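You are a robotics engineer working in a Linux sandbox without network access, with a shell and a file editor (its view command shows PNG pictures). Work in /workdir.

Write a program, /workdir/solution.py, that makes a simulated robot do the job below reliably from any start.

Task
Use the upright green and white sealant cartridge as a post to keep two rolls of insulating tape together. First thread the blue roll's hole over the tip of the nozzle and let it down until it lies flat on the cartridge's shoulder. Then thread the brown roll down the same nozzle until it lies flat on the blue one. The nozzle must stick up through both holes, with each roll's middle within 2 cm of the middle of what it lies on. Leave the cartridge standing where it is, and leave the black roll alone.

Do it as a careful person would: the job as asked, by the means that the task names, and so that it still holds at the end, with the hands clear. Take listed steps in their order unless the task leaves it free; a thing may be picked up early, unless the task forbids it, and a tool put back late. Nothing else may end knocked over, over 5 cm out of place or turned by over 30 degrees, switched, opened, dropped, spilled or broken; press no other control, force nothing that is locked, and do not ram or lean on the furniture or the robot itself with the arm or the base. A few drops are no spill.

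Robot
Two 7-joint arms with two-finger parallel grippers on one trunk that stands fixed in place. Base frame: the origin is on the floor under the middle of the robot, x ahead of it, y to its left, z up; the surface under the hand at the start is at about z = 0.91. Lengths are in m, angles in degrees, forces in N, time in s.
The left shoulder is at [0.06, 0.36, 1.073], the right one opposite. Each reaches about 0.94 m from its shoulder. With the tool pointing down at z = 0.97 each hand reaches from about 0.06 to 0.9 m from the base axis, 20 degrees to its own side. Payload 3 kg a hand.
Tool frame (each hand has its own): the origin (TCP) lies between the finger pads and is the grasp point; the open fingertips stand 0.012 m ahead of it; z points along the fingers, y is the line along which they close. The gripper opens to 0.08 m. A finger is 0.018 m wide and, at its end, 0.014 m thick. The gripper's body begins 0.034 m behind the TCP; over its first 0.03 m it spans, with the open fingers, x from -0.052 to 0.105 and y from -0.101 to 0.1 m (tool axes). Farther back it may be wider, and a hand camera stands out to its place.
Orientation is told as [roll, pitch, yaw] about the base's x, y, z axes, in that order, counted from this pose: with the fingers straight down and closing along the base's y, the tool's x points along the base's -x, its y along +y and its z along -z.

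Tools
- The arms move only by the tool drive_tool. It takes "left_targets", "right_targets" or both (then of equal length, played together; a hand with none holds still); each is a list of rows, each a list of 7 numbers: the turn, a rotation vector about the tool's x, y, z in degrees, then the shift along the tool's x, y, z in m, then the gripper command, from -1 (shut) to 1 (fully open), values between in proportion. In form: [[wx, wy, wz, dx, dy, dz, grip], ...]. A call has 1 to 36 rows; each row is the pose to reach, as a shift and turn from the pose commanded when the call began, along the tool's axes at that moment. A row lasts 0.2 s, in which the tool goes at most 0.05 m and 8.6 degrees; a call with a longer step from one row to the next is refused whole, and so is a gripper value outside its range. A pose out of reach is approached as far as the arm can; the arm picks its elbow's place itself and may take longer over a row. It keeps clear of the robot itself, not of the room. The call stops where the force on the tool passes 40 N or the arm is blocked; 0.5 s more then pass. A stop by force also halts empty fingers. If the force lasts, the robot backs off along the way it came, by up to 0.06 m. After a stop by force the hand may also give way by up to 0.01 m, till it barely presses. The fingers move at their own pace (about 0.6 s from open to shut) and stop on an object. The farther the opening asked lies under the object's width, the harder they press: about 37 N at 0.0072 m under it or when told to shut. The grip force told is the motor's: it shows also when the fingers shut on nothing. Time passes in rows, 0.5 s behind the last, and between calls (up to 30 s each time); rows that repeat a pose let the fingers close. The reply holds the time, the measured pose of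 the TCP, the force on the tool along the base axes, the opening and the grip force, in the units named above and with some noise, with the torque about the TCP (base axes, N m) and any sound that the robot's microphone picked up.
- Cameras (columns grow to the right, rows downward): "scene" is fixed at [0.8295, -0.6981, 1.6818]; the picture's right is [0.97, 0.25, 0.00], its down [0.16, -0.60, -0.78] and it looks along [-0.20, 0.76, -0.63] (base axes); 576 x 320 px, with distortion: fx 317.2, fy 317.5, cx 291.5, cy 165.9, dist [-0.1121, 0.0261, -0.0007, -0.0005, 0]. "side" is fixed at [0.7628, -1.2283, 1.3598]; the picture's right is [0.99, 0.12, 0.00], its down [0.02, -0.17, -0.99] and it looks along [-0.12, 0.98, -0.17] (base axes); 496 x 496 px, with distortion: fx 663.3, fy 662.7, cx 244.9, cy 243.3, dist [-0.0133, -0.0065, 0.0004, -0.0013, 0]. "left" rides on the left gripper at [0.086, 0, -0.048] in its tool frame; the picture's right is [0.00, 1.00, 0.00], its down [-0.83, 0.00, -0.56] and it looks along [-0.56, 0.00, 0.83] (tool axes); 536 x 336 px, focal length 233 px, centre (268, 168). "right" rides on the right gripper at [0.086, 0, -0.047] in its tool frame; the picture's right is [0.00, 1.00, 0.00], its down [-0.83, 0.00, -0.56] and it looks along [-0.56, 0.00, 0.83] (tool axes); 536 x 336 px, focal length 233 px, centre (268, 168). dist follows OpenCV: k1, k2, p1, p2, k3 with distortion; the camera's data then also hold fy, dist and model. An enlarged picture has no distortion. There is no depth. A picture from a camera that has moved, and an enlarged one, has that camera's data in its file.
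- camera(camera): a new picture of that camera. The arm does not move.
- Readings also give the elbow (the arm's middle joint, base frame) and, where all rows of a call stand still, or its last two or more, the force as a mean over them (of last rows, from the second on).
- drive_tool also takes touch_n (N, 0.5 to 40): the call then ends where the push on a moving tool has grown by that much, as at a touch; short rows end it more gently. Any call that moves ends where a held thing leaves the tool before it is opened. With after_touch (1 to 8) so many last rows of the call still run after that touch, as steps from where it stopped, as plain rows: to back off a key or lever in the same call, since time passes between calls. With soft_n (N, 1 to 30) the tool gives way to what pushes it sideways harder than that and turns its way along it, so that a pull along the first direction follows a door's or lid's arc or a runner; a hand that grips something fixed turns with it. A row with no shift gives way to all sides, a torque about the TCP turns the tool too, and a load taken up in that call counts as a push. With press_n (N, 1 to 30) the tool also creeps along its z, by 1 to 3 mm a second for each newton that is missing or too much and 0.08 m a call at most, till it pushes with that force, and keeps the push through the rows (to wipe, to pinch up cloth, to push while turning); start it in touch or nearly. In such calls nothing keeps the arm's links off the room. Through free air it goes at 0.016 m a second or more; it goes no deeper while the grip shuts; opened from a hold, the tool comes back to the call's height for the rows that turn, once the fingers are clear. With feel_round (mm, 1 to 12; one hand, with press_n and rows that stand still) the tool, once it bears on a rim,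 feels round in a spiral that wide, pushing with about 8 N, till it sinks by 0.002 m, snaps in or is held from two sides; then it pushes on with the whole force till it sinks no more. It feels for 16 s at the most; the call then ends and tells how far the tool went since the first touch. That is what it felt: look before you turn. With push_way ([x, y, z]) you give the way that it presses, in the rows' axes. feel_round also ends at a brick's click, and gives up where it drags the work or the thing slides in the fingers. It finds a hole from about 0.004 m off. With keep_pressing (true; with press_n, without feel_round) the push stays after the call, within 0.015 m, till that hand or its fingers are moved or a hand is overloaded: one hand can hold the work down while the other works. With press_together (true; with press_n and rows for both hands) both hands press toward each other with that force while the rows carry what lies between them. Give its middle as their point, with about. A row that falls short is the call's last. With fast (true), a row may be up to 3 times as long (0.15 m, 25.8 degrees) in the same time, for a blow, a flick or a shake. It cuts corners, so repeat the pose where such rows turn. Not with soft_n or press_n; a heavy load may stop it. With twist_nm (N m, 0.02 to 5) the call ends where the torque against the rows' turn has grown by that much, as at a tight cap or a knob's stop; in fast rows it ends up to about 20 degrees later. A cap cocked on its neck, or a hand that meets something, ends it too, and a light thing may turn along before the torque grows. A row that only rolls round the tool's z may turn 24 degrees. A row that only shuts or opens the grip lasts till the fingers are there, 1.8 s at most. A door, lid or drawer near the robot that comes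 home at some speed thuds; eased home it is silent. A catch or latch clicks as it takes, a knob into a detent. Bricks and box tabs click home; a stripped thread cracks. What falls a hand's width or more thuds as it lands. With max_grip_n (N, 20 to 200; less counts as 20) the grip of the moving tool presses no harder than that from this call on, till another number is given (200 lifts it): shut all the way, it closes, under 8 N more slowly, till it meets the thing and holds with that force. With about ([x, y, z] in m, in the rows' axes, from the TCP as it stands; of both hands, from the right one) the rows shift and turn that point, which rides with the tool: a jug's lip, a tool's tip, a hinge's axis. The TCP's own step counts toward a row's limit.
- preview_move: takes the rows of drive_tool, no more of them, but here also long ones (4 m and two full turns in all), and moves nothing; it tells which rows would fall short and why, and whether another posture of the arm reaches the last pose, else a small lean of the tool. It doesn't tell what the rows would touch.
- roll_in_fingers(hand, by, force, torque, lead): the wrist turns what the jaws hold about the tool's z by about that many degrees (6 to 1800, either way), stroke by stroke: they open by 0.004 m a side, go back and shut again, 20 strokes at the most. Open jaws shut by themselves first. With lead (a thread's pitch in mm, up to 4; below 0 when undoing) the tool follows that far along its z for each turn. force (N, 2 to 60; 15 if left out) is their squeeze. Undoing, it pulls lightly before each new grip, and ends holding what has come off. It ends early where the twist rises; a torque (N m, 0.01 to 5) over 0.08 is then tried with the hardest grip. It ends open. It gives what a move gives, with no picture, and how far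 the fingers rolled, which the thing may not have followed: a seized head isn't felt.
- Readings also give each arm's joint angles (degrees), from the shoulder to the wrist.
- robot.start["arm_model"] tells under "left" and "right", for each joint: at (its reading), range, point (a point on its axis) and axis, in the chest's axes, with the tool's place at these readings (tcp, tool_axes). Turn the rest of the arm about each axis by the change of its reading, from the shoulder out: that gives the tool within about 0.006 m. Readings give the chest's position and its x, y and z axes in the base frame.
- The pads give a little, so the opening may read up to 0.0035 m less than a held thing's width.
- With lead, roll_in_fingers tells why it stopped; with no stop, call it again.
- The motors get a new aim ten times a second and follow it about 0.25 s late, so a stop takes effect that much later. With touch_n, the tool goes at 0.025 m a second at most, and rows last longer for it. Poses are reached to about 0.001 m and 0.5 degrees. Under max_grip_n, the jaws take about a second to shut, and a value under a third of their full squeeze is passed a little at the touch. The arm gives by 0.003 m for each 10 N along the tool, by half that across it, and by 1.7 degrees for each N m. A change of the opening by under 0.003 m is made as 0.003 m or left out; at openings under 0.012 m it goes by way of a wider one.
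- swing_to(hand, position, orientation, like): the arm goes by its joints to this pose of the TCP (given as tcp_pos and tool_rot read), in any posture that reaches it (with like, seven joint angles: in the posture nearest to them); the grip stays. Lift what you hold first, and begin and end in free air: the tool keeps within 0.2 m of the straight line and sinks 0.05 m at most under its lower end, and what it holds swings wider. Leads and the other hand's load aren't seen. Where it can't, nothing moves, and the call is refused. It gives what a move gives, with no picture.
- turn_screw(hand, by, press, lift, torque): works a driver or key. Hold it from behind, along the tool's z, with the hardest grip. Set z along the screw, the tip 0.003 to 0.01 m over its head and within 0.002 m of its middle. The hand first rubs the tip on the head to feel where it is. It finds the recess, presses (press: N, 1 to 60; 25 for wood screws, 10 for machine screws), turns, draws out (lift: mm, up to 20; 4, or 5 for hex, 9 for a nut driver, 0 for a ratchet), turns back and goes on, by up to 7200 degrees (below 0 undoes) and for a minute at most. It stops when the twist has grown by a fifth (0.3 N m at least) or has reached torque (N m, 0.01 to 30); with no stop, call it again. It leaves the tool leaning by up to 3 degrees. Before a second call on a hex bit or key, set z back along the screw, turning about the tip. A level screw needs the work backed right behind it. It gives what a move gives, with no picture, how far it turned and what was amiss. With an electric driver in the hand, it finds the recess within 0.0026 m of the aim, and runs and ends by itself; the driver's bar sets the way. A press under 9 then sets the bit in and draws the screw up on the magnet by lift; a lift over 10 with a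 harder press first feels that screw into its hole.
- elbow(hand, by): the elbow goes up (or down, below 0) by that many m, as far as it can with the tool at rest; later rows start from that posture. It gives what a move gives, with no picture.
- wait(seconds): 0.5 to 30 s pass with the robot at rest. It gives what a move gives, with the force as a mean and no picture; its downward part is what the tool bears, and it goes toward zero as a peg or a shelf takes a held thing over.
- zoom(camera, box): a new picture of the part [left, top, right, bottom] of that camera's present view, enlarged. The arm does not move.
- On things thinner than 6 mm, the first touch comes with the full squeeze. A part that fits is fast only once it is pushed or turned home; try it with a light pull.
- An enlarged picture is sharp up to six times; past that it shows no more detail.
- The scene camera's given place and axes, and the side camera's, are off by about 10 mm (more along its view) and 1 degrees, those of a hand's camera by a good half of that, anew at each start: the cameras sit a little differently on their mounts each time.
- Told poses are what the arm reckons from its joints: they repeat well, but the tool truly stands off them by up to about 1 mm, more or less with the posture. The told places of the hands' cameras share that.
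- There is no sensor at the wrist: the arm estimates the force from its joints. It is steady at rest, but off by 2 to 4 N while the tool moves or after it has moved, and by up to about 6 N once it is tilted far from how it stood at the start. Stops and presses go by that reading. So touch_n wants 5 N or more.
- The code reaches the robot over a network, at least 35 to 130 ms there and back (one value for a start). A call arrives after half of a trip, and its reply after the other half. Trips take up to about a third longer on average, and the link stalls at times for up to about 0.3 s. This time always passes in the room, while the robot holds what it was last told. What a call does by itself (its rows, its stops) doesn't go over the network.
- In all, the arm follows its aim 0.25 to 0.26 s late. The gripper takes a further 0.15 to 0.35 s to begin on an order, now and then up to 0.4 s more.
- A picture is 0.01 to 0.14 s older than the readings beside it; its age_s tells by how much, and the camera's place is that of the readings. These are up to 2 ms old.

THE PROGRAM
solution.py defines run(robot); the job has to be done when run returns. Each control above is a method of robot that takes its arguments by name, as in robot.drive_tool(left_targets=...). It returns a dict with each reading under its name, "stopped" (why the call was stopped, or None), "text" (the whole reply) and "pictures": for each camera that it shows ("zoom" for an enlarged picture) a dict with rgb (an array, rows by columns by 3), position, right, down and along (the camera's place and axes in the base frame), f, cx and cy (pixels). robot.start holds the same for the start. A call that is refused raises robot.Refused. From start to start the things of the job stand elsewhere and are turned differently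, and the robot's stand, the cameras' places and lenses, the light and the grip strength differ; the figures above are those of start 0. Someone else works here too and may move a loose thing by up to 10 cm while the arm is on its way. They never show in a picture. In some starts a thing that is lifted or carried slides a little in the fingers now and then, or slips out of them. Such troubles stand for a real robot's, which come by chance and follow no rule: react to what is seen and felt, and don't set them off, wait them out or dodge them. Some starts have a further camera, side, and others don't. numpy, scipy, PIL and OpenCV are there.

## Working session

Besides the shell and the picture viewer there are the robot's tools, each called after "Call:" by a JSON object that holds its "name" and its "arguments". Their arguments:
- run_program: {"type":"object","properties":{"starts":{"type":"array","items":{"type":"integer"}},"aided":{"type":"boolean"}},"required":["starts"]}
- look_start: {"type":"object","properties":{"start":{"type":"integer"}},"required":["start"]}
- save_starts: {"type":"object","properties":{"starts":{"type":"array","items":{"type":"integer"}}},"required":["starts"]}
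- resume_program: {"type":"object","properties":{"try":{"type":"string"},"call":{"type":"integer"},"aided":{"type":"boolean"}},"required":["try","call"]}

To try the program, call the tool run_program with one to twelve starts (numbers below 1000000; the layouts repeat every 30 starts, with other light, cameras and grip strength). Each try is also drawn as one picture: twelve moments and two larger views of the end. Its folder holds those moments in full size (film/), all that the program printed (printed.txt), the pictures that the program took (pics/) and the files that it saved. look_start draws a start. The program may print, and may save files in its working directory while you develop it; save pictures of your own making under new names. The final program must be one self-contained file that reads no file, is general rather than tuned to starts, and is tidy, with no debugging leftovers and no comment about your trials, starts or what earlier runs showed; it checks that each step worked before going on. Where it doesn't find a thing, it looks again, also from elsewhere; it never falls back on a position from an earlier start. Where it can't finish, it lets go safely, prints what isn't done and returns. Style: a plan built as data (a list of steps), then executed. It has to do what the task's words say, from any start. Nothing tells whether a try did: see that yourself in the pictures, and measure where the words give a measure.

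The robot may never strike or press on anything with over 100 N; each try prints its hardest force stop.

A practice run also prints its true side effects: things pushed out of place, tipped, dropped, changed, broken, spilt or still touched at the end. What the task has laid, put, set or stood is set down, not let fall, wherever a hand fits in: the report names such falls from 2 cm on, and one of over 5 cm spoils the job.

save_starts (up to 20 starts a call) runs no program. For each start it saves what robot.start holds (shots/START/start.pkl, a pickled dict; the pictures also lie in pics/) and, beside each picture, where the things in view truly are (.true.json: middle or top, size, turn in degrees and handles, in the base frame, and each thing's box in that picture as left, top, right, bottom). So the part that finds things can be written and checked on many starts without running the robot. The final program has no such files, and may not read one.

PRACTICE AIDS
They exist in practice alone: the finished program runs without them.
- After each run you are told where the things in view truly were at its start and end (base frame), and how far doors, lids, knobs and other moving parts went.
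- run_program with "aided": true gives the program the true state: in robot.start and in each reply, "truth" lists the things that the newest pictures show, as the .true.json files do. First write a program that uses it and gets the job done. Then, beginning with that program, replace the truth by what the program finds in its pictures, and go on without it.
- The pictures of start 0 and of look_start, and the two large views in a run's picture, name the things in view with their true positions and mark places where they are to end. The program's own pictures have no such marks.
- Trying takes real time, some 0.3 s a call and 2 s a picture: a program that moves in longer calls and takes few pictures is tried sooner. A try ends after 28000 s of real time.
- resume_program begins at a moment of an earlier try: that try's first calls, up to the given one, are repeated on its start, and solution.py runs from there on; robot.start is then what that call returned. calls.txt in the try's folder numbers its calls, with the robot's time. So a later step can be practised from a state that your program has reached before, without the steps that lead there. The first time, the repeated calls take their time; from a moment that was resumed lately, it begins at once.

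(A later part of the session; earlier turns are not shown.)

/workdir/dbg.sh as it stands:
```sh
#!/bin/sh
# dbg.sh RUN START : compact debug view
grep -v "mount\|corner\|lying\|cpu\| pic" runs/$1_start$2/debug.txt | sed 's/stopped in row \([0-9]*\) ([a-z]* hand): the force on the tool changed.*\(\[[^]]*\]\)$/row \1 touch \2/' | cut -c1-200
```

```bash
cd /workdir; ./dbg.sh 028 247 | grep -v "     cart\|      q \|drift" | cut -c1-150 | head -170
```

```text
PLAN r52 cost 19.4 15>-12 post n=9 foot [  9.  -18.2] lean 0 entry [  49.9  -37.1   -4.8  153.5  -62.2   29.7 -103.2]
     roll blue @[420.5 -49.7 919.5] 0
     roll blue @[419.5 -50.  919.5] 0
     roll blue @[418.9 -49.8 919.5] 0
  grip 0.056 t=16.1 w 66.5 F 34.1 z 925.5 [-0.9  1.1  1.3] [-0.8  1.1  1.5] gap 22.4
     HOLD 0.79 [ 2.6 -0.  -5.9] 51.1 err @[419.2 -50.4 954.9] 1
   STOP carry 20.5 drive_tool stopped in row 12 (right hand): the held thing left the tool; the commanded pose is now the measured one [ 1.9 -0.3  0.9
>> carry Setback: the blue roll slipped out of the fingers
  grip 0.080 t=21.9 w 80.1 F 0.0 z 960.9 [ 1.9 -0.3  0.9] [ 2.1 -0.4  1. ] gap 57.4
     search blue 1.00 @[ 611.6 -113.2  919.5] 0
     roll blue @[ 611.6 -113.2  919.5] 0
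PLAN r52 cost 14.7 -12>-10 post n=9 foot [  9.  -18.2] lean 0 entry [ 51.8 -19.9 -11.8 136.5 -66.4  47.2 -86.6]
     roll blue @[ 612.  -113.3  919.5] 0
     roll blue @[ 610.  -112.6  919.5] 0
     roll blue @[ 609.4 -112.3  919.5] 0
  grip 0.056 t=38.3 w 67.2 F 34.1 z 925.3 [0.5 1.  2.9] [0.6 1.1 3.2] gap 22.6
     HOLD 0.88 [ 1.4  0.2 -5.3] 50.3 err @[ 608.2 -112.3  955.4] 2
     HOLD 0.88 [ 2.6  0.  -5.7] 49.3 err @[ 828.  -181.   954.7] 1
     HOLD 0.53 [ 2.6 -0.  -6.2] 51.3 err @[ 913.3 -196.  1217.1] 2
     nozzle 0.88 [ 917.7 -195.9]
     HOLD 0.75 [ 2.6  0.  -6.1] 51.5 err @[ 913.5 -195.7 1147.9] 0
  grip 0.080 t=53.5 w 80.1 F 0.1 z 1142.4 [-3.4  0.   3.5] [0.7 0.5 1. ] gap 13.8
     roll blue @[ 917.2 -195.8 1136.2] 2
ACCEPT? blue [-0.4  0.1  0.2] tilt 2.2
PLAN r52 cost 16.0 -58>-5 post n=9 foot [  9.  -20.1] lean 0 entry [ -2.8 -23.2  36.  133.2 -41.5  70.2 -75.3]
     roll brown @[ 544.6 -294.3  919.5] 0
     roll brown @[ 543.6 -292.5  919.5] 0
     roll brown @[ 543.2 -292.   919.5] 0
  grip 0.056 t=72.5 w 66.6 F 34.1 z 926.0 [0.5 0.5 1.9] [1.1 0.2 1. ] gap 22.9
     HOLD 0.84 [ 2.3  0.2 -5.6] 51.4 err @[ 542.8 -291.9  954.6] 1
   STOP carry 76.1 drive_tool stopped in row 8 (right hand): the held thing left the tool; the commanded pose is now the measured one [1.2 1.  2. ] 
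>> carry Setback: the brown roll slipped out of the fingers
  grip 0.080 t=77.5 w 80.1 F 0.0 z 959.4 [1.2 1.  2. ] [1.1 1.2 1.9] gap 56.5
     search brown 0.97 @[ 636.9 -256.5  919.5] 0
     roll brown @[ 636.9 -256.5  919.5] 0
PLAN r52 cost 14.8 -42>-5 post n=9 foot [  9.  -20.1] lean 0 entry [ -7.3 -16.2  35.9 129.2 -49.6  55.9 -82.3]
     roll brown @[ 636.8 -257.5  919.5] 0
     roll brown @[ 636.1 -255.9  919.5] 0
     roll brown @[ 635.6 -255.   919.5] 0
  grip 0.056 t=93.2 w 66.5 F 33.9 z 925.4 [0.6 0.  2.9] [1.2 1.1 2.5] gap 23.1
     HOLD 0.90 [ 1.9  0.1 -5.5] 50.9 err @[ 634.6 -254.4  955.1] 1
     HOLD 0.84 [ 2.7  0.1 -5.3] 50.8 err @[ 827.9 -188.4  954.3] 0
     HOLD 0.36 [ 2.7  0.1 -5.8] 51.5 err @[ 913.2 -194.7 1218. ] 1
>> thread Setback: the brown roll does not sit properly in the fingers
  grip 0.080 t=114.3 w 80.1 F 0.0 z 926.7 [0.8 1.8 5.4] [2.7 1.5 3.9] gap 23.3
PLAN r52 cost 14.8 -40>-5 post n=9 foot [  9.  -20.1] lean 0 entry [ -6.8 -18.4  34.5 131.5 -49.5  52.4 -84.1]
     roll brown @[ 638.1 -257.4  919.5] 0
     roll brown @[ 637.1 -255.8  919.5] 0
     roll brown @[ 636.4 -255.2  919.5] 0
  grip 0.056 t=129.0 w 66.6 F 34.1 z 925.4 [1.5 2.8 1.9] [1.5 2.7 2.8] gap 23.0
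   STOP carry 130.2 drive_tool stopped in row 3 (right hand): the held thing left the tool; the commanded pose is now the measured one [-0.1  1.8 -1.1
>> carry Setback: the brown roll slipped out of the fingers
  grip 0.080 t=131.6 w 80.1 F 0.1 z 959.8 [-0.1  1.8 -1.1] [-0.1  1.8 -1. ] gap 57.2
     search brown 0.95 @[ 630.6 -249.7  919.5] 0
     roll brown @[ 630.6 -249.7  919.5] 0
PLAN r52 cost 14.7 -40>-5 post n=9 foot [  9.  -20.1] lean 0 entry [ -6.2 -18.6  35.  131.6 -48.8  53.2 -84. ]
     roll brown @[ 631.  -249.7  919.5] 0
     roll brown @[ 629.6 -247.8  919.5] 0
     roll brown @[ 628.8 -247.3  919.5] 0
  grip 0.056 t=146.9 w 66.5 F 33.8 z 925.6 [1.8 1.7 3.6] [1.9 1.8 3.8] gap 23.1
   STOP carry 148.2 drive_tool stopped in row 3 (right hand): the held thing left the tool; the commanded pose is now the measured one [ 1.   0.8 -0.1
>> carry Setback: the brown roll slipped out of the fingers
  grip 0.080 t=149.6 w 80.1 F 0.2 z 960.6 [ 1.   0.8 -0.1] [1.  0.9 0. ] gap 57.7
     search brown 0.94 @[ 627.5 -252.4  919.5] 0
     roll brown @[ 627.5 -252.4  919.5] 0
PLAN r52 cost 14.8 -40>-5 post n=9 foot [  9.  -20.1] lean 0 entry [ -6.  -19.4  34.5 132.4 -48.4  52.9 -84.3]
     roll brown @[ 627.3 -252.4  919.5] 0
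     roll brown @[ 626.3 -250.9  919.5] 0
     roll brown @[ 625.8 -250.3  919.5] 0
  grip 0.056 t=164.9 w 66.6 F 34.1 z 925.5 [1.7 3.  2.7] [1.9 3.2 2.9] gap 22.1
   STOP carry 166.4 drive_tool stopped in row 3 (right hand): the held thing left the tool; the commanded pose is now the measured one [0.5 1.8 0.7] 
>> carry Setback: the brown roll slipped out of the fingers
  grip 0.080 t=167.8 w 80.1 F 0.1 z 960.4 [0.5 1.8 0.7] [0.4 1.7 0.8] gap 57.7
     search brown 0.94 @[ 612.9 -243.5  919.5] 0
     roll brown @[ 612.9 -243.5  919.5] 0
PLAN r52 cost 14.9 -38>-5 post n=9 foot [  9.  -20.1] lean 0 entry [ -3.7 -22.8  33.2 135.6 -47.   50.8 -86.1]
     roll brown @[ 612.7 -243.8  919.5] 0
     roll brown @[ 611.6 -241.7  919.5] 0
     roll brown @[ 611.  -241.4  919.5] 0
  grip 0.056 t=183.3 w 66.5 F 34.1 z 926.2 [0.2 1.5 2.6] [0.1 1.5 2.6] gap 23.3
     HOLD 0.92 [ 1.9  0.  -5.9] 51.1 err @[ 610.6 -240.7  953.7] 1
   STOP carry 186.2 drive_tool stopped in row 5 (right hand): the held thing left the tool; the commanded pose is now the measured one [-1.4 -0.1  0.5
>> carry Setback: the brown roll slipped out of the fingers
  grip 0.080 t=187.6 w 80.1 F 0.0 z 959.9 [-1.4 -0.1  0.5] [-0.6  0.5  1.1] gap 57.2
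     search brown 0.99 @[ 673.6 -222.6  919.5] 0
     roll brown @[ 673.6 -222.6  919.5] 0
PLAN r52 cost 14.6 -38>-5 post n=9 foot [  9.  -20.1] lean 0 entry [ -8.8  -9.9  38.3 123.9 -53.6  54.3 -83. ]
     roll brown @[ 673.6 -223.3  919.5] 0
     roll brown @[ 672.6 -221.9  919.5] 0
     roll brown @[ 672.  -221.2  919.5] 0
  grip 0.056 t=203.5 w 67.0 F 33.9 z 925.2 [ 0.8 -0.5  2.1] [ 0.9 -0.5  2.3] gap 21.8
   STOP carry 204.7 drive_tool stopped in row 3 (right hand): the held thing left the tool; the commanded pose is now the measured one [-0.3  0.9  0.2
>> carry Setback: the brown roll slipped out of the fingers
  grip 0.080 t=206.1 w 80.1 F 0.0 z 961.0 [-0.3  0.9  0.2] [-0.3  0.9  0.1] gap 58.6
     search brown 0.93 @[ 674.2 -220.8  919.5] 0
     roll brown @[ 674.2 -220.8  919.5] 0
PLAN r52 cost 14.5 -38>-5 post n=9 foot [  9.  -20.1] lean 0 entry [ -8.7  -9.6  38.5 123.6 -53.7  54.6 -82.9]
     roll brown @[ 674.2 -220.9  919.5] 0
     roll brown @[ 672.9 -219.6  919.5] 0
     roll brown @[ 672.9 -218.9  919.5] 0
  grip 0.056 t=220.8 w 67.0 F 34.2 z 926.3 [ 2.3 -0.3  2.9] [0.6 0.  0.5] gap 23.5
   STOP carry 222.1 drive_tool stopped in row 3 (right hand): the held thing left the tool; the commanded pose is now the measured one [0.4 1.2 0.6] 
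>> carry Setback: the brown roll slipped out of the fingers
  grip 0.080 t=223.5 w 80.1 F 0.1 z 960.4 [0.4 1.2 0.6] [0.5 0.8 0.7] gap 57.2
     search brown 0.93 @[ 673.6 -223.4  919.5] 0
     roll brown @[ 673.6 -223.4  919.5] 0
PLAN r52 cost 14.4 -38>-5 post n=9 foot [  9.  -20.1] lean 0 entry [ -8.8 -10.   38.2 124.  -53.6  54.2 -83.1]
     roll brown @[ 673.9 -223.6  919.5] 0
     roll brown @[ 672.6 -222.3  919.5] 0
     roll brown @[ 671.8 -221.3  919.5] 0
  grip 0.056 t=238.6 w 66.6 F 34.0 z 925.7 [1.2 0.5 3.5] [ 1.4 -0.1  3.6] gap 21.9
   STOP carry 240.0 drive_tool stopped in row 3 (right hand): the held thing left the tool; the commanded pose is now the measured one [0.8 1.2 0.5] 
>> carry Setback: the brown roll slipped out of the fingers
  grip 0.080 t=241.2 w 80.1 F 0.0 z 961.2 [0.8 1.2 0.5] [0.9 1.3 0.6] gap 58.3
     search brown 0.93 @[ 674.7 -222.9  919.5] 0
     roll brown @[ 674.7 -222.9  919.5] 0
PLAN r52 cost 14.4 -38>-5 post n=9 foot [  9.  -20.1] lean 0 entry [ -8.8  -9.7  38.3 123.7 -53.7  54.3 -83. ]
     roll brown @[ 674.8 -222.7  919.5] 0
     roll brown @[ 673.5 -221.4  919.5] 0
     roll brown @[ 672.9 -220.7  919.5] 0
  grip 0.056 t=256.1 w 66.6 F 33.7 z 925.6 [0.3 1.2 2.7] [0.6 0.9 2.6] gap 23.2
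     HOLD 0.93 [ 2.   0.1 -5.3] 51.3 err @[ 672.7 -220.2  955.4] 1
   STOP carry 258.9 drive_tool stopped in row 5 (right hand): the held thing left the tool; the commanded pose is now the measured one [0.8 0.  1.5] 
>> carry Setback: the brown roll slipped out of the fingers
  grip 0.080 t=260.3 w 80.1 F 0.0 z 959.9 [0.8 0.  1.5] [-0.3 -0.4  0.6] gap 39.3
     search brown 0.99 @[ 706.8 -213.7  919.5] 0
     roll brown @[ 706.8 -213.7  919.5] 0
PLAN r52 cost 14.4 -32>-5 post n=9 foot [  9.  -20.1] lean 0 entry [-11.1  -6.6  38.5 121.6 -56.7  49.4 -85.9]
     roll brown @[ 706.8 -214.6  919.5] 0
     roll brown @[ 705.9 -213.3  919.5] 0
     roll brown @[ 704.9 -212.5  919.5] 0
  grip 0.056 t=275.3 w 66.5 F 34.0 z 925.9 [ 0.6 -0.7  3.8] [ 0.7 -0.7  3.7] gap 22.4
     HOLD 0.92 [ 2.3  0.1 -5.5] 51.4 err @[ 704.8 -213.   954.3] 0
   STOP carry 278.0 drive_tool stopped in row 4 (right hand): the held thing left the tool; the commanded pose is now the measured one [ 1.3 -0.1  0.8
>> carry Setback: the brown roll slipped out of the fingers
  grip 0.080 t=279.2 w 80.1 F 0.1 z 960.4 [ 1.3 -0.1  0.8] [ 1.  -0.3  0.9] gap 37.6
     search brown 0.99 @[ 710.9 -210.3  919.5] 0
     roll brown @[ 710.9 -210.3  919.5] 0
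PLAN r52 cost 14.4 -30>-5 post n=9 foot [  9.  -20.1] lean 0 entry [-11.7  -7.3  38.  122.5 -56.8  46.2 -87.7]
     roll brown @[ 711.1 -211.3  919.5] 0
     roll brown @[ 710.1 -209.8  919.5] 0
     roll brown @[ 709.4 -209.5  919.5] 0
  grip 0.056 t=294.4 w 66.6 F 34.0 z 925.2 [-1.   1.3  2.3] [-1.   1.2  2.6] gap 22.7
     HOLD 0.92 [ 2.   0.1 -5. ] 51.2 err @[ 708.9 -208.5  955.2] 1
     HOLD 0.81 [ 2.   0.  -4.8] 50.7 err @[ 827.2 -187.6  954.8] 1
     HOLD 0.38 [ 2.8  0.1 -5.5] 51.2 err @[ 914.3 -194.7 1217.3] 1
>> thread Setback: the brown roll does not sit properly in the fingers
  grip 0.080 t=314.1 w 79.2 F 0.1 z 925.6 [-0.6  0.5  6.4] [1.1 1.6 5.9] gap 22.8
PLAN r52 cost 14.3 -27>-2 post n=9 foot [  9. -20.] lean 0 entry [ -5.1  -8.3  30.8 124.2 -57.9  43.8 -89. ]
     roll brown @[ 713.  -211.7  919.5] 0
     roll brown @[ 711.7 -210.5  919.5] 0
     roll brown @[ 710.6 -210.1  919.5] 0
  grip 0.056 t=329.6 w 66.6 F 34.4 z 925.1 [0.3 0.7 3.5] [0.2 0.7 3.5] gap 22.7
     HOLD 0.92 [ 2.2  0.1 -4.8] 51.0 err @[ 710.5 -209.8  956.1] 1
     HOLD 0.81 [ 2.1  0.  -4.8] 50.1 err @[ 827.8 -190.6  954.4] 1
     HOLD 0.49 [ 3.1  0.  -5.3] 50.8 err @[ 915.  -195.2 1217.8] 1
     nozzle 0.68 [ 916.7 -195.4]
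     HOLD 0.73 [ 3.1  0.1 -5.1] 50.5 err @[ 913.9 -195.2 1167.8] 0
  grip 0.080 t=343.2 w 80.1 F 0.0 z 1160.8 [-2.6  1.5  2.6] [0.  0.9 1.5] gap 12.5
     roll brown @[ 916.9 -194.5 1155.4] 1
ACCEPT? brown [-0.4  0.8  0.4] tilt 1.1
>> judge Done: both rolls lie on the cartridge, with the nozzle through their holes.
```

```bash
cd /workdir && for s in 227 251; do echo == $s; grep -v "mount\|lying\|corner\|cpu" runs/028_start$s/debug.txt | grep -B9 -A4 "sit properly" | cut -c1-170; done; echo == 259; ./dbg.sh 028 259 | head -50 | cut -c1-170
```

```text
== 227
     cart 0.88 [661.2  35.2]
 pic4 right approach t=20.6
     roll blue @[856.1  35.2 919.5] 0
 pic5 right approach t=22.4
     roll blue @[856.3  35.5 919.5] 0
 pic6 scene approach t=22.4
  grip 0.056 t=26.4 w 67.2 F 34.1 z 925.6 [ 1.2  0.8 -0.9] [ 1.2  1.  -0.7] gap 11.5
 pic7 right carry t=27.6
     HOLD 0.13 [-2.4 -0.1 -6.9] 51.8 err @[854.6  30.6 953.4] 0
>> carry Setback: the blue roll does not sit properly in the fingers
   STOP carry 28.2 drive_tool stopped in row 1 (right hand): the held thing left the tool; the commanded pose is now the measured one [ 1.9  1.3 -2.9] 
      q [27.  62.1 -9.7 50.7 67.3 44.5 96.3]
  grip 0.080 t=29.6 w 80.0 F 0.1 z 960.1 [ 1.9  1.3 -2.9] [ 1.9  1.3 -3. ] gap 15.0
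 pic8 right find t=33.2
== 251
 pic4 left approach t=17.1
     roll blue @[791.2 141.2 919.5] 0
     cart 0.77 [892. 276.]
 pic5 left approach t=18.8
     roll blue @[791.7 141.4 919.5] 0
     cart 0.86 [892.3 275.9]
  grip 0.056 t=22.9 w 67.2 F 31.5 z 926.1 [ 0.6 -4.2  2.1] [ 0.8 -4.3  2.2] gap 23.3
 pic6 left carry t=24.1
     HOLD 0.06 [ 2.9 -0.  -6. ] 51.8 err @[791.7 142.3 954.4] 0
>> carry Setback: the blue roll does not sit properly in the fingers
   STOP carry 24.8 drive_tool stopped in row 1 (left hand): the held thing left the tool; the commanded pose is now the measured one [-0.9 -4.3  0.3] 
      q [ 58.9  52.9 -47.1  83.1 -20.9  47.3 -84.9]
  grip 0.080 t=26.2 w 80.0 F 0.0 z 960.3 [-0.9 -4.3  0.3] [-1.  -4.5  0.3] gap 51.1
 pic7 left find t=29.8
== 259
     cart 0.80 [595.9 -33.6]
     cart 0.59 [595.1 -35.5]
     cart 0.81 [600.6 -16.9]
PLAN r33 cost 44.9 130>115 RELAY slide [75.9  8.  92. ] n=7 foot [0. 0.] lean 0 entry [ 46.1  71.5 -85.5  38.9 100.7 124.6  51.9]
   drift [ 46.1  71.5 -85.5  38.9 100.7 124.6  51.9] [-1.  -2.2  6.3 -1.3 -6.1 -1.7  0.5]
     roll blue @[734.2 123.  919.5] 0
     cart 0.48 [597.6 -33.9]
     roll blue @[734.1 122.5 919.5] 0
     cart 0.73 [597.7 -33.1]
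     search blue 0.83 @[655.2  83.9 919.5] 0
     roll blue @[655.2  83.9 919.5] 0
>> approach Setback: the blue roll lies differently now
  grip 0.080 t=47.2 w 80.0 F 0.1 z 959.9 [ 1.1 -3.5 -1.4] [ 0.1 -2.3 -0.7] gap 8.4
PLAN l0 cost 28.0 125>125 RELAY slide [50.9  7.4 92. ] n=7 foot [0. 0.] lean 0 entry [ 65.9  17.6 -44.3  86.4  12.4  81.  -34.1]
   drift [ 45.1   3.   -0.4  69.3  -3.4  77.5 -23.8] [-6.4  0.1  6.8 -0.3 -0.6  0.2  0.1]
     roll blue @[653.3  83.8 919.5] 0
     cart 0.76 [597.4 -33. ]
     roll blue @[653.7  83.6 919.5] 0
     cart 0.85 [596.8 -31.9]
     roll blue @[654.4  83.5 919.5] 0
     cart 0.80 [595.1 -35.3]
  grip 0.080 t=113.0 w 80.0 F 0.0 z 929.5 [-0.2  0.6  0. ] [-0.1  0.6 -0.1] gap 14.4
     roll blue @[516.7  78.7 919.5] 0
     cart 0.67 [597.7 -33.3]
PLAN l47 cost 14.7 42>18 post n=9 foot [  9.  -18.2] lean 0 entry [ 56.6  -4.9   1.7 116.3 -46.2  83.  -67.2]
     roll blue @[516.3  79.  919.5] 0
     cart 0.76 [596.8 -33.6]
     roll blue @[516.8  78.6 919.5] 0
     cart 0.58 [597.5 -33.5]
     roll blue @[516.8  78.  919.5] 0
     cart 0.65 [596.9 -33. ]
  grip 0.056 t=133.4 w 67.1 F 26.8 z 925.9 [-2.3 -0.1  2.6] [-2.3 -0.2  2.6] gap 16.1
     HOLD 0.88 [ 2.4 -0.  -5.7] 44.9 err @[517.   78.2 955.1] 2
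     HOLD 0.87 [ 2.4 -0.  -5.5] 44.0 err @[510.8 -60.6 954.7] 1
     cart 0.66 [597.7 -33.8]
     HOLD 0.72 [ 1.9 -0.1 -5.8] 44.5 err @[ 597.7  -34.5 1218. ] 0
     nozzle 0.91 [597.8 -33.3]
     HOLD 0.93 [ 2.  -0.1 -5.8] 44.9 err @[ 597.4  -33.5 1148. ] 0
  grip 0.080 t=147.6 w 79.8 F 0.1 z 1142.9 [ 0.  -0.9  5. ] [-1.1 -0.1  2.2] gap 13.6
     roll blue @[ 597.5  -33.  1136.9] 1
     cart 0.71 [598.7 -32.8]
ACCEPT? blue [-0.3  0.3  0.9] tilt 0.8
PLAN l52 cost 10.7 35>25 post n=9 foot [  9.  -20.1] lean 0 entry [ 47.3   7.2  22.  103.4 -52.4  89.  -65. ]
     roll brown @[495.3 -37.1 919.5] 0
     cart 0.82 [598.2 -33.1]
     roll brown @[495.7 -37.6 919.5] 0
     cart 0.76 [597.7 -33.9]
     roll brown @[495.6 -38.1 919.5] 0
     cart 0.83 [597.2 -34.2]
  grip 0.056 t=168.5 w 66.8 F 26.9 z 925.5 [-1.4 -0.3  1.8] [-1.2 -0.3  2. ] gap 23.2
```

```bash
cd /workdir && ls && wc -l src/*.py && cat src/p0_head.py src/p1_arm.py
```

```text
b2.sh
build.py
core.py
core2.py
core_old.py
dbg.sh
feas.py
kin.py
ly.pkl
mont.py
old
pics
room0.py
rooms0.pkl
rooms1.pkl
runs
shots
show.py
solution.py
src
start0
t_19.py
t_28.py
t_ball.py
t_blk.py
t_blk2.py
t_calib.py
t_cart.py
t_cd.py
t_col.py
t_cor.py
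t_cor2.py
t_depth.py
t_draw.py
t_find.py
t_fol.py
t_fold.py
t_fp.py
t_hard.py
t_hard2.py
t_hold.py
t_hook.py
t_hook2.py
t_hook3.py
t_hook4.py
t_l6.py
t_l6b.py
t_l6c.py
t_ly.py
t_m2.py
t_mount.py
t_mv.py
t_noz.py
t_pad.py
t_pass.py
t_plan.py
t_post.py
t_r10.py
t_r11.py
t_r12.py
t_r13.py
t_r2.py
t_r3.py
t_r4.py
t_r5.py
t_r6.py
t_r7.py
t_r8.py
t_r9.py
t_radii.py
t_relay.py
t_rolls.py
t_rt.py
t_search.py
t_st.py
t_sur.py
t_v2.py
t_wall.py
tab.py
tl.py
util.py
v
vis.py
   83 src/debug.py
   13 src/exp1.py
  130 src/p0_head.py
  122 src/p1_arm.py
  453 src/p2_plan.py
  410 src/p3_vision.py
   97 src/p4_rig.py
  375 src/p5_job.py
   56 src/probe.py
   36 src/probe2.py
 1775 total
"""Threads the blue and then the brown roll of tape onto the nozzle of the sealant cartridge.

A roll is taken across its rim with the hand tilted, so that the nozzle passes in front of the hand's
body and the hand's camera looks down through the roll's hole. Lengths are in m.
"""
from collections import Counter, defaultdict, namedtuple
from itertools import product
from operator import attrgetter

import cv2
import numpy as np
from scipy.ndimage import maximum_filter, maximum_filter1d, uniform_filter1d
from scipy.spatial.distance import cdist
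from scipy.spatial.transform import Rotation

HANDS = ("right", "left")
UP = np.array([0.0, 0.0, 1.0])
HEADINGS = np.arange(-180, 180, 2.5)

# The furniture: a counter between a tall panel, a back wall and a dish tray.
COUNTER_Z, COUNTER_DEPTH, PANEL_THICKNESS, PANEL_SEAM = 0.91, 0.605, 0.03, 0.001
TRAY_FROM_PANEL, TRAY_FRONT, TRAY_BACK, TRAY_Z = 0.445, 0.02, 0.505, 0.945

# The things: a roll of tape, and the cartridge with the heights at which its print changes colour.
ROLL_R, RIM_R, CORE_R, HOLE_R, ROLL_H = 0.034, 0.0333, 0.019, 0.0185, 0.019
TUBE_R, NOZZLE_R = 0.024, 0.008
SHOULDER_Z, NOZZLE_FOOT_Z, TIP_Z = COUNTER_Z + np.array([0.2165, 0.23, 0.283])
LABEL_Z = COUNTER_Z + np.array([0.007, 0.027, 0.083, 0.2065])


def unit(vectors):
    return vectors / np.maximum(np.linalg.norm(vectors, axis=-1, keepdims=True), 1e-12)


def dot(a, b):
    return (a * b).sum(-1, keepdims=True)


def turned(rotvec):
    return Rotation.from_rotvec(rotvec).as_matrix()


def circle(count):
    angle = (np.arange(count) + 0.5) * 2 * np.pi / count
    return np.stack([np.cos(angle), np.sin(angle), 0 * angle], -1)


def about_z(degrees):
    return turned(np.multiply.outer(np.radians(degrees), UP))


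def tipped(old, new):
    """The least turn that takes one direction to another."""
    axis = np.cross(old, new)
    return turned(unit(axis) * np.arctan2(np.linalg.norm(axis, axis=-1, keepdims=True), dot(old, new)))


def aim(tilt):
    """Tool axes with the fingers tilted from straight down toward x, and the camera on that side."""
    return turned(np.multiply.outer(np.radians(-tilt), [0, 1, 0])) @ np.diag([1.0, -1.0, -1.0])


def apart(a, b):
    """The level distance between points."""
    return np.linalg.norm(a[..., :2] - b[..., :2], axis=-1)


def half_height(up):
    """How far a roll with this axis reaches above and below its middle."""
    return ROLL_R * np.linalg.norm(up[..., :2], axis=-1) + ROLL_H / 2 * np.abs(up[..., 2])


class Roll(namedtuple("Roll", "middle up")):
    """A roll's middle and the direction of its axis."""

    def tilt(self):
        return np.degrees(np.arccos(min(abs(self.up[2]), 1)))

    def on_post(self):
        return self.middle[2] > LABEL_Z[2]

    def frames(self):
        """The roll's axes for every heading from which a hand may come, over either face."""
        flipped = np.diag([1.0, -1.0, -1.0])
        return tipped(UP, self.up) @ np.concatenate([about_z(HEADINGS), about_z(HEADINGS) @ flipped])


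class Corner:
    """The counter's front corner at the tall panel: u runs to the back wall, v into the panel."""

    def __init__(self, x, y, yaw):
        self.pose = np.array([x, y, yaw])
        self.origin = np.array([x, y, 0.0])
        self.axes = turned([0, 0, yaw])

    def local(self, points):
        return (points - self.origin) @ self.axes

    def place(self, u, v, z=COUNTER_Z):
        return self.origin + np.stack(np.broadcast_arrays(u, v, z), -1) @ self.axes.T


class Scene:
    """What is known of the room: the corner, the cartridge's foot, the loose rolls and the threaded ones."""

    def __init__(self):
        self.corner = None
        self.cartridge = None
        self.rolls = {}
        self.threaded = {}

    def seat(self, wall_gap=0.0):
        """Where the middle of the next roll is to lie: on the cartridge's axis, as far as the walls allow."""
        u, v, _ = self.corner.local(self.cartridge)
        u -= np.clip(u + ROLL_R + wall_gap - COUNTER_DEPTH, 0, 0.005 + wall_gap)
        v -= np.clip(v + ROLL_R + wall_gap, 0, 0.005 + wall_gap)
        return self.corner.place(u, v, SHOULDER_Z + (len(self.threaded) + 0.5) * ROLL_H)

    def move_cartridge(self, xy):
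        shift = np.append(xy - self.cartridge[:2], 0)
        self.cartridge = self.cartridge + shift
        self.threaded = {colour: Roll(middle + shift, up) for colour, (middle, up) in self.threaded.items()}

    def room(self, middles, colour):
        """The gap that this roll would have at these middles to the other things, the walls and the tray."""
        u, v, _ = self.corner.local(middles).T
        others = [self.cartridge] + [roll.middle for name, roll in self.rolls.items() if name != colour]
        return np.min([COUNTER_DEPTH - u, -v, v + TRAY_FROM_PANEL]
                      + [apart(middles, other) - ROLL_R for other in others], 0) - ROLL_R


# ---------------------------------------------------------------------------------------------- the arms

UPPER_ARM, FOREARM, CRANK, WRIST, TOOL = 0.316, 0.384, 0.0825, 0.088, 0.207
RIGHT_SHOULDER = np.array([0.06, -0.36, 1.073])
LINK_STEPS = [(0, 0, 0), (0, 0, -1), (0, UPPER_ARM, 1), (CRANK, 0, 1), (-CRANK, FOREARM, -1), (0, 0, 1),
              (WRIST, 0, 1)]
JOINT_SIGN, JOINT_ZERO = np.array([1, 1, 1, -1, 1, -1, 1]), np.radians([0, 0, 0, 0, 0, 180, 180])
JOINT_LOW, JOINT_HIGH = np.radians([(-164, 164), (-99, 99), (-164, 164), (6, 174), (-164, 164), (-33, 179),
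                                    (-209, 119)]).T


def chain(start, end, radius, count):
    return [(*point, radius) for point in np.linspace(start, end, count)]


# Balls (x, y, z, radius) that cover the links, by the index of each link's frame, and the hand.
LINK_BALLS = {
    1: chain((0, 0, -0.075), (0, 0, 0.075), 0.066, 3) + chain((0, -0.08, 0.03), (0, -0.17, 0), 0.066, 3),
    2: chain((0, 0, -0.1), (0.02, 0.01, -0.05), 0.064, 2) + chain((CRANK, 0.02, 0), (CRANK, 0.06, 0), 0.064, 2),
    3: [(0, 0, 0.02, 0.064), (-0.06, 0.05, 0.01, 0.064)] + chain((0, 0, 0.06), (-CRANK, 0.1, 0), 0.062, 4),
    4: [(0, 0, -0.225, 0.066), (0, 0.04, -0.18, 0.058)] + chain((0, 0.075, -0.14), (0, 0.09, -0.05), 0.042, 4)
    + chain((0, 0.04, 0), (0, 0.082, 0), 0.06, 2),
    5: [(0, 0, 0.008, 0.06), (0.045, 0.02, 0.005, 0.06)] + chain((WRIST, 0.04, 0), (WRIST, -0.015, 0), 0.058, 3),
}
BODY_BALLS = ([(0, 0, -0.135, 0.05), (0.05, 0, -0.088, 0.016), (0.092, 0, -0.07, 0.021)]
              + chain((0, -0.07, -0.125), (0, 0.07, -0.125), 0.03, 2)
              + chain((0, -0.078, -0.092), (0, 0.078, -0.092), 0.026, 7)
              + chain((0, -0.078, -0.064), (0, 0.078, -0.064), 0.026, 7)
              + chain((0, -0.081, -0.05), (0, 0.081, -0.05), 0.0195, 11))
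UNDERSIDE_BALLS = [(-0.041, y, z, 0.0135) for y in (-0.007, 0.007) for z in (-0.056, -0.075)]
FINGER_BALLS = [(0, 0.007, 0.002, 0.0115), (0, 0.011, -0.012, 0.011), (0, 0.016, -0.026, 0.013)]
WIDEST, NARROW = 0.08, 2 * ROLL_R + 0.003
FIRST_FOREARM_BALL, FIRST_HAND_BALL = np.cumsum([len(balls) for balls in LINK_BALLS.values()])[[2, 4]]


class Arm:
    """The kinematics of one arm, for many postures at once. The left arm mirrors the right one."""

    def __init__(self, hand):
        self.hand = hand
        self.mirror = np.array([1, 1 if hand == "right" else -1, 1])
        self.shoulder = RIGHT_SHOULDER * self.mirror

    def frames(self, joints):
        """Origin and axes of the seven joints and of the tool."""
        angles = np.atleast_2d(joints) * JOINT_SIGN + JOINT_ZERO
        axes, origin = np.tile(np.eye(3), (len(angles), 1, 1)), RIGHT_SHOULDER
        frames = []
        for angle, (across, along, twist) in zip(angles.T[..., None], LINK_STEPS):
            x, y, z = axes.transpose(2, 0, 1)
            if twist:
                y, z = twist * z, -twist * y
            origin = origin + across * x + along * z
            cosine, sine = np.cos(angle), np.sin(angle)
            axes = np.stack([cosine * x + sine * y, cosine * y - sine * x, z], -1)
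            frames.append((origin * self.mirror, axes * self.mirror[:, None]))
        origin = origin + TOOL * axes[..., 2]
        return frames + [(origin * self.mirror, axes * self.mirror[:, None] * self.mirror)]

    def tool(self, joints):
        return self.frames(joints)[-1]

    def balls(self, joints, opening=WIDEST):
        """Middles and radii of the balls that cover the arm and the hand."""
        frames, middles, radii = self.frames(joints), [], []
        fingers = [(x, side * (y + opening / 2), z, r) for x, y, z, r in FINGER_BALLS for side in (-1, 1)]
        for index, balls in [*LINK_BALLS.items(), (7, BODY_BALLS + UNDERSIDE_BALLS + fingers)]:
            balls, (origin, axes) = np.array(balls), frames[index]
            middles.append(origin[:, None] + balls[:, :3] @ axes.transpose(0, 2, 1))
            radii.append(balls[:, 3])
        return np.concatenate(middles, 1), np.concatenate(radii)

    def postures(self, positions, axes, step=4):
        """The postures that reach these tool poses, for steps of the last joint, and the pose of each."""
        positions = np.atleast_2d(positions) * self.mirror
        axes = axes.reshape(-1, 3, 3) * self.mirror[:, None] * self.mirror
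        last = np.arange(JOINT_LOW[6], JOINT_HIGH[6], np.radians(step)) + JOINT_ZERO[6]
        pose = np.repeat(np.arange(len(positions)), len(last))
        t7 = np.tile(last, len(positions))[:, None]
        x7, y7, z7 = axes[pose].transpose(2, 0, 1)
        x6, y6, z6 = np.cos(t7) * x7 - np.sin(t7) * y7, -z7, np.sin(t7) * x7 + np.cos(t7) * y7
        span = RIGHT_SHOULDER - (positions[pose] - TOOL * z7 - WRIST * x6)
        upper, fore = np.hypot(UPPER_ARM, CRANK), np.hypot(FOREARM, CRANK)
        found = []
        with np.errstate(invalid="ignore", divide="ignore"):
            t4 = -(np.arctan(CRANK / UPPER_ARM) + np.arctan(CRANK / FOREARM)
                   + np.arccos((dot(span, span) - upper ** 2 - fore ** 2) / (2 * upper * fore)))
            c4, s4 = np.cos(t4), np.sin(t4)
            across, along = CRANK * (1 - c4) - UPPER_ARM * s4, CRANK * s4 - UPPER_ARM * c4 - FOREARM
            for wrist in (1, -1):
                t6 = (np.arctan2(dot(span, x6), dot(span, y6))
                      + wrist * np.arccos(along / np.hypot(dot(span, x6), dot(span, y6))))
                x5, z5 = np.cos(t6) * x6 - np.sin(t6) * y6, np.sin(t6) * x6 + np.cos(t6) * y6
                t5 = np.arctan2(dot(span, z6) / across, dot(span, x5) / across)
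                x4 = np.cos(t5) * x5 + np.sin(t5) * z6
                x3, z3 = c4 * x4 - s4 * z5, s4 * x4 + c4 * z5
                for flip in (1, -1):
                    t1, t2 = np.arctan2(flip * z3[:, 1:2], flip * z3[:, :1]), flip * np.arccos(z3[:, 2:])
                    x2 = np.hstack([np.cos(t1) * np.cos(t2), np.sin(t1) * np.cos(t2), -np.sin(t2)])
                    t3 = np.arctan2(dot(x3, np.hstack([-np.sin(t1), np.cos(t1), 0 * t1])), dot(x3, x2))
                    joints = (np.hstack([t1, t2, t3, t4, t5, t6, t7]) - JOINT_ZERO) * JOINT_SIGN
                    found.append(JOINT_LOW + (joints - JOINT_LOW) % (2 * np.pi))
            joints = np.concatenate(found)
            valid = (joints < JOINT_HIGH).all(1)
        return joints[valid], np.tile(pose, len(found))[valid]

    def follow(self, joints, position, axes, steps):
        """The postures along a straight move of the tool with the least joint motion, and the miss at its end."""
        joints, path = np.atleast_2d(joints), []
        for left in [*range(steps, 0, -1), 1, 1]:
            *frames, (tcp, tool_axes) = self.frames(joints)
            turn = Rotation.from_matrix(axes @ tool_axes.transpose(0, 2, 1)).as_rotvec()
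            error = np.concatenate([position - tcp, turn], 1)
            spin = np.stack([frame[..., 2] for _, frame in frames], 1) * JOINT_SIGN[:, None] * self.mirror[1]
            lever = tcp[:, None] - np.stack([origin for origin, _ in frames], 1)
            jacobian = np.concatenate([np.cross(spin, lever), spin], 2)
            damped = jacobian.transpose(0, 2, 1) @ jacobian + 1e-5 * np.eye(6)
            joints = joints + (jacobian @ np.linalg.solve(damped, error[..., None] / left))[..., 0]
            path.append(joints)
        return np.stack(path[:steps - 1] + path[-1:], 1), np.linalg.norm(error[:, :3], axis=1)
```

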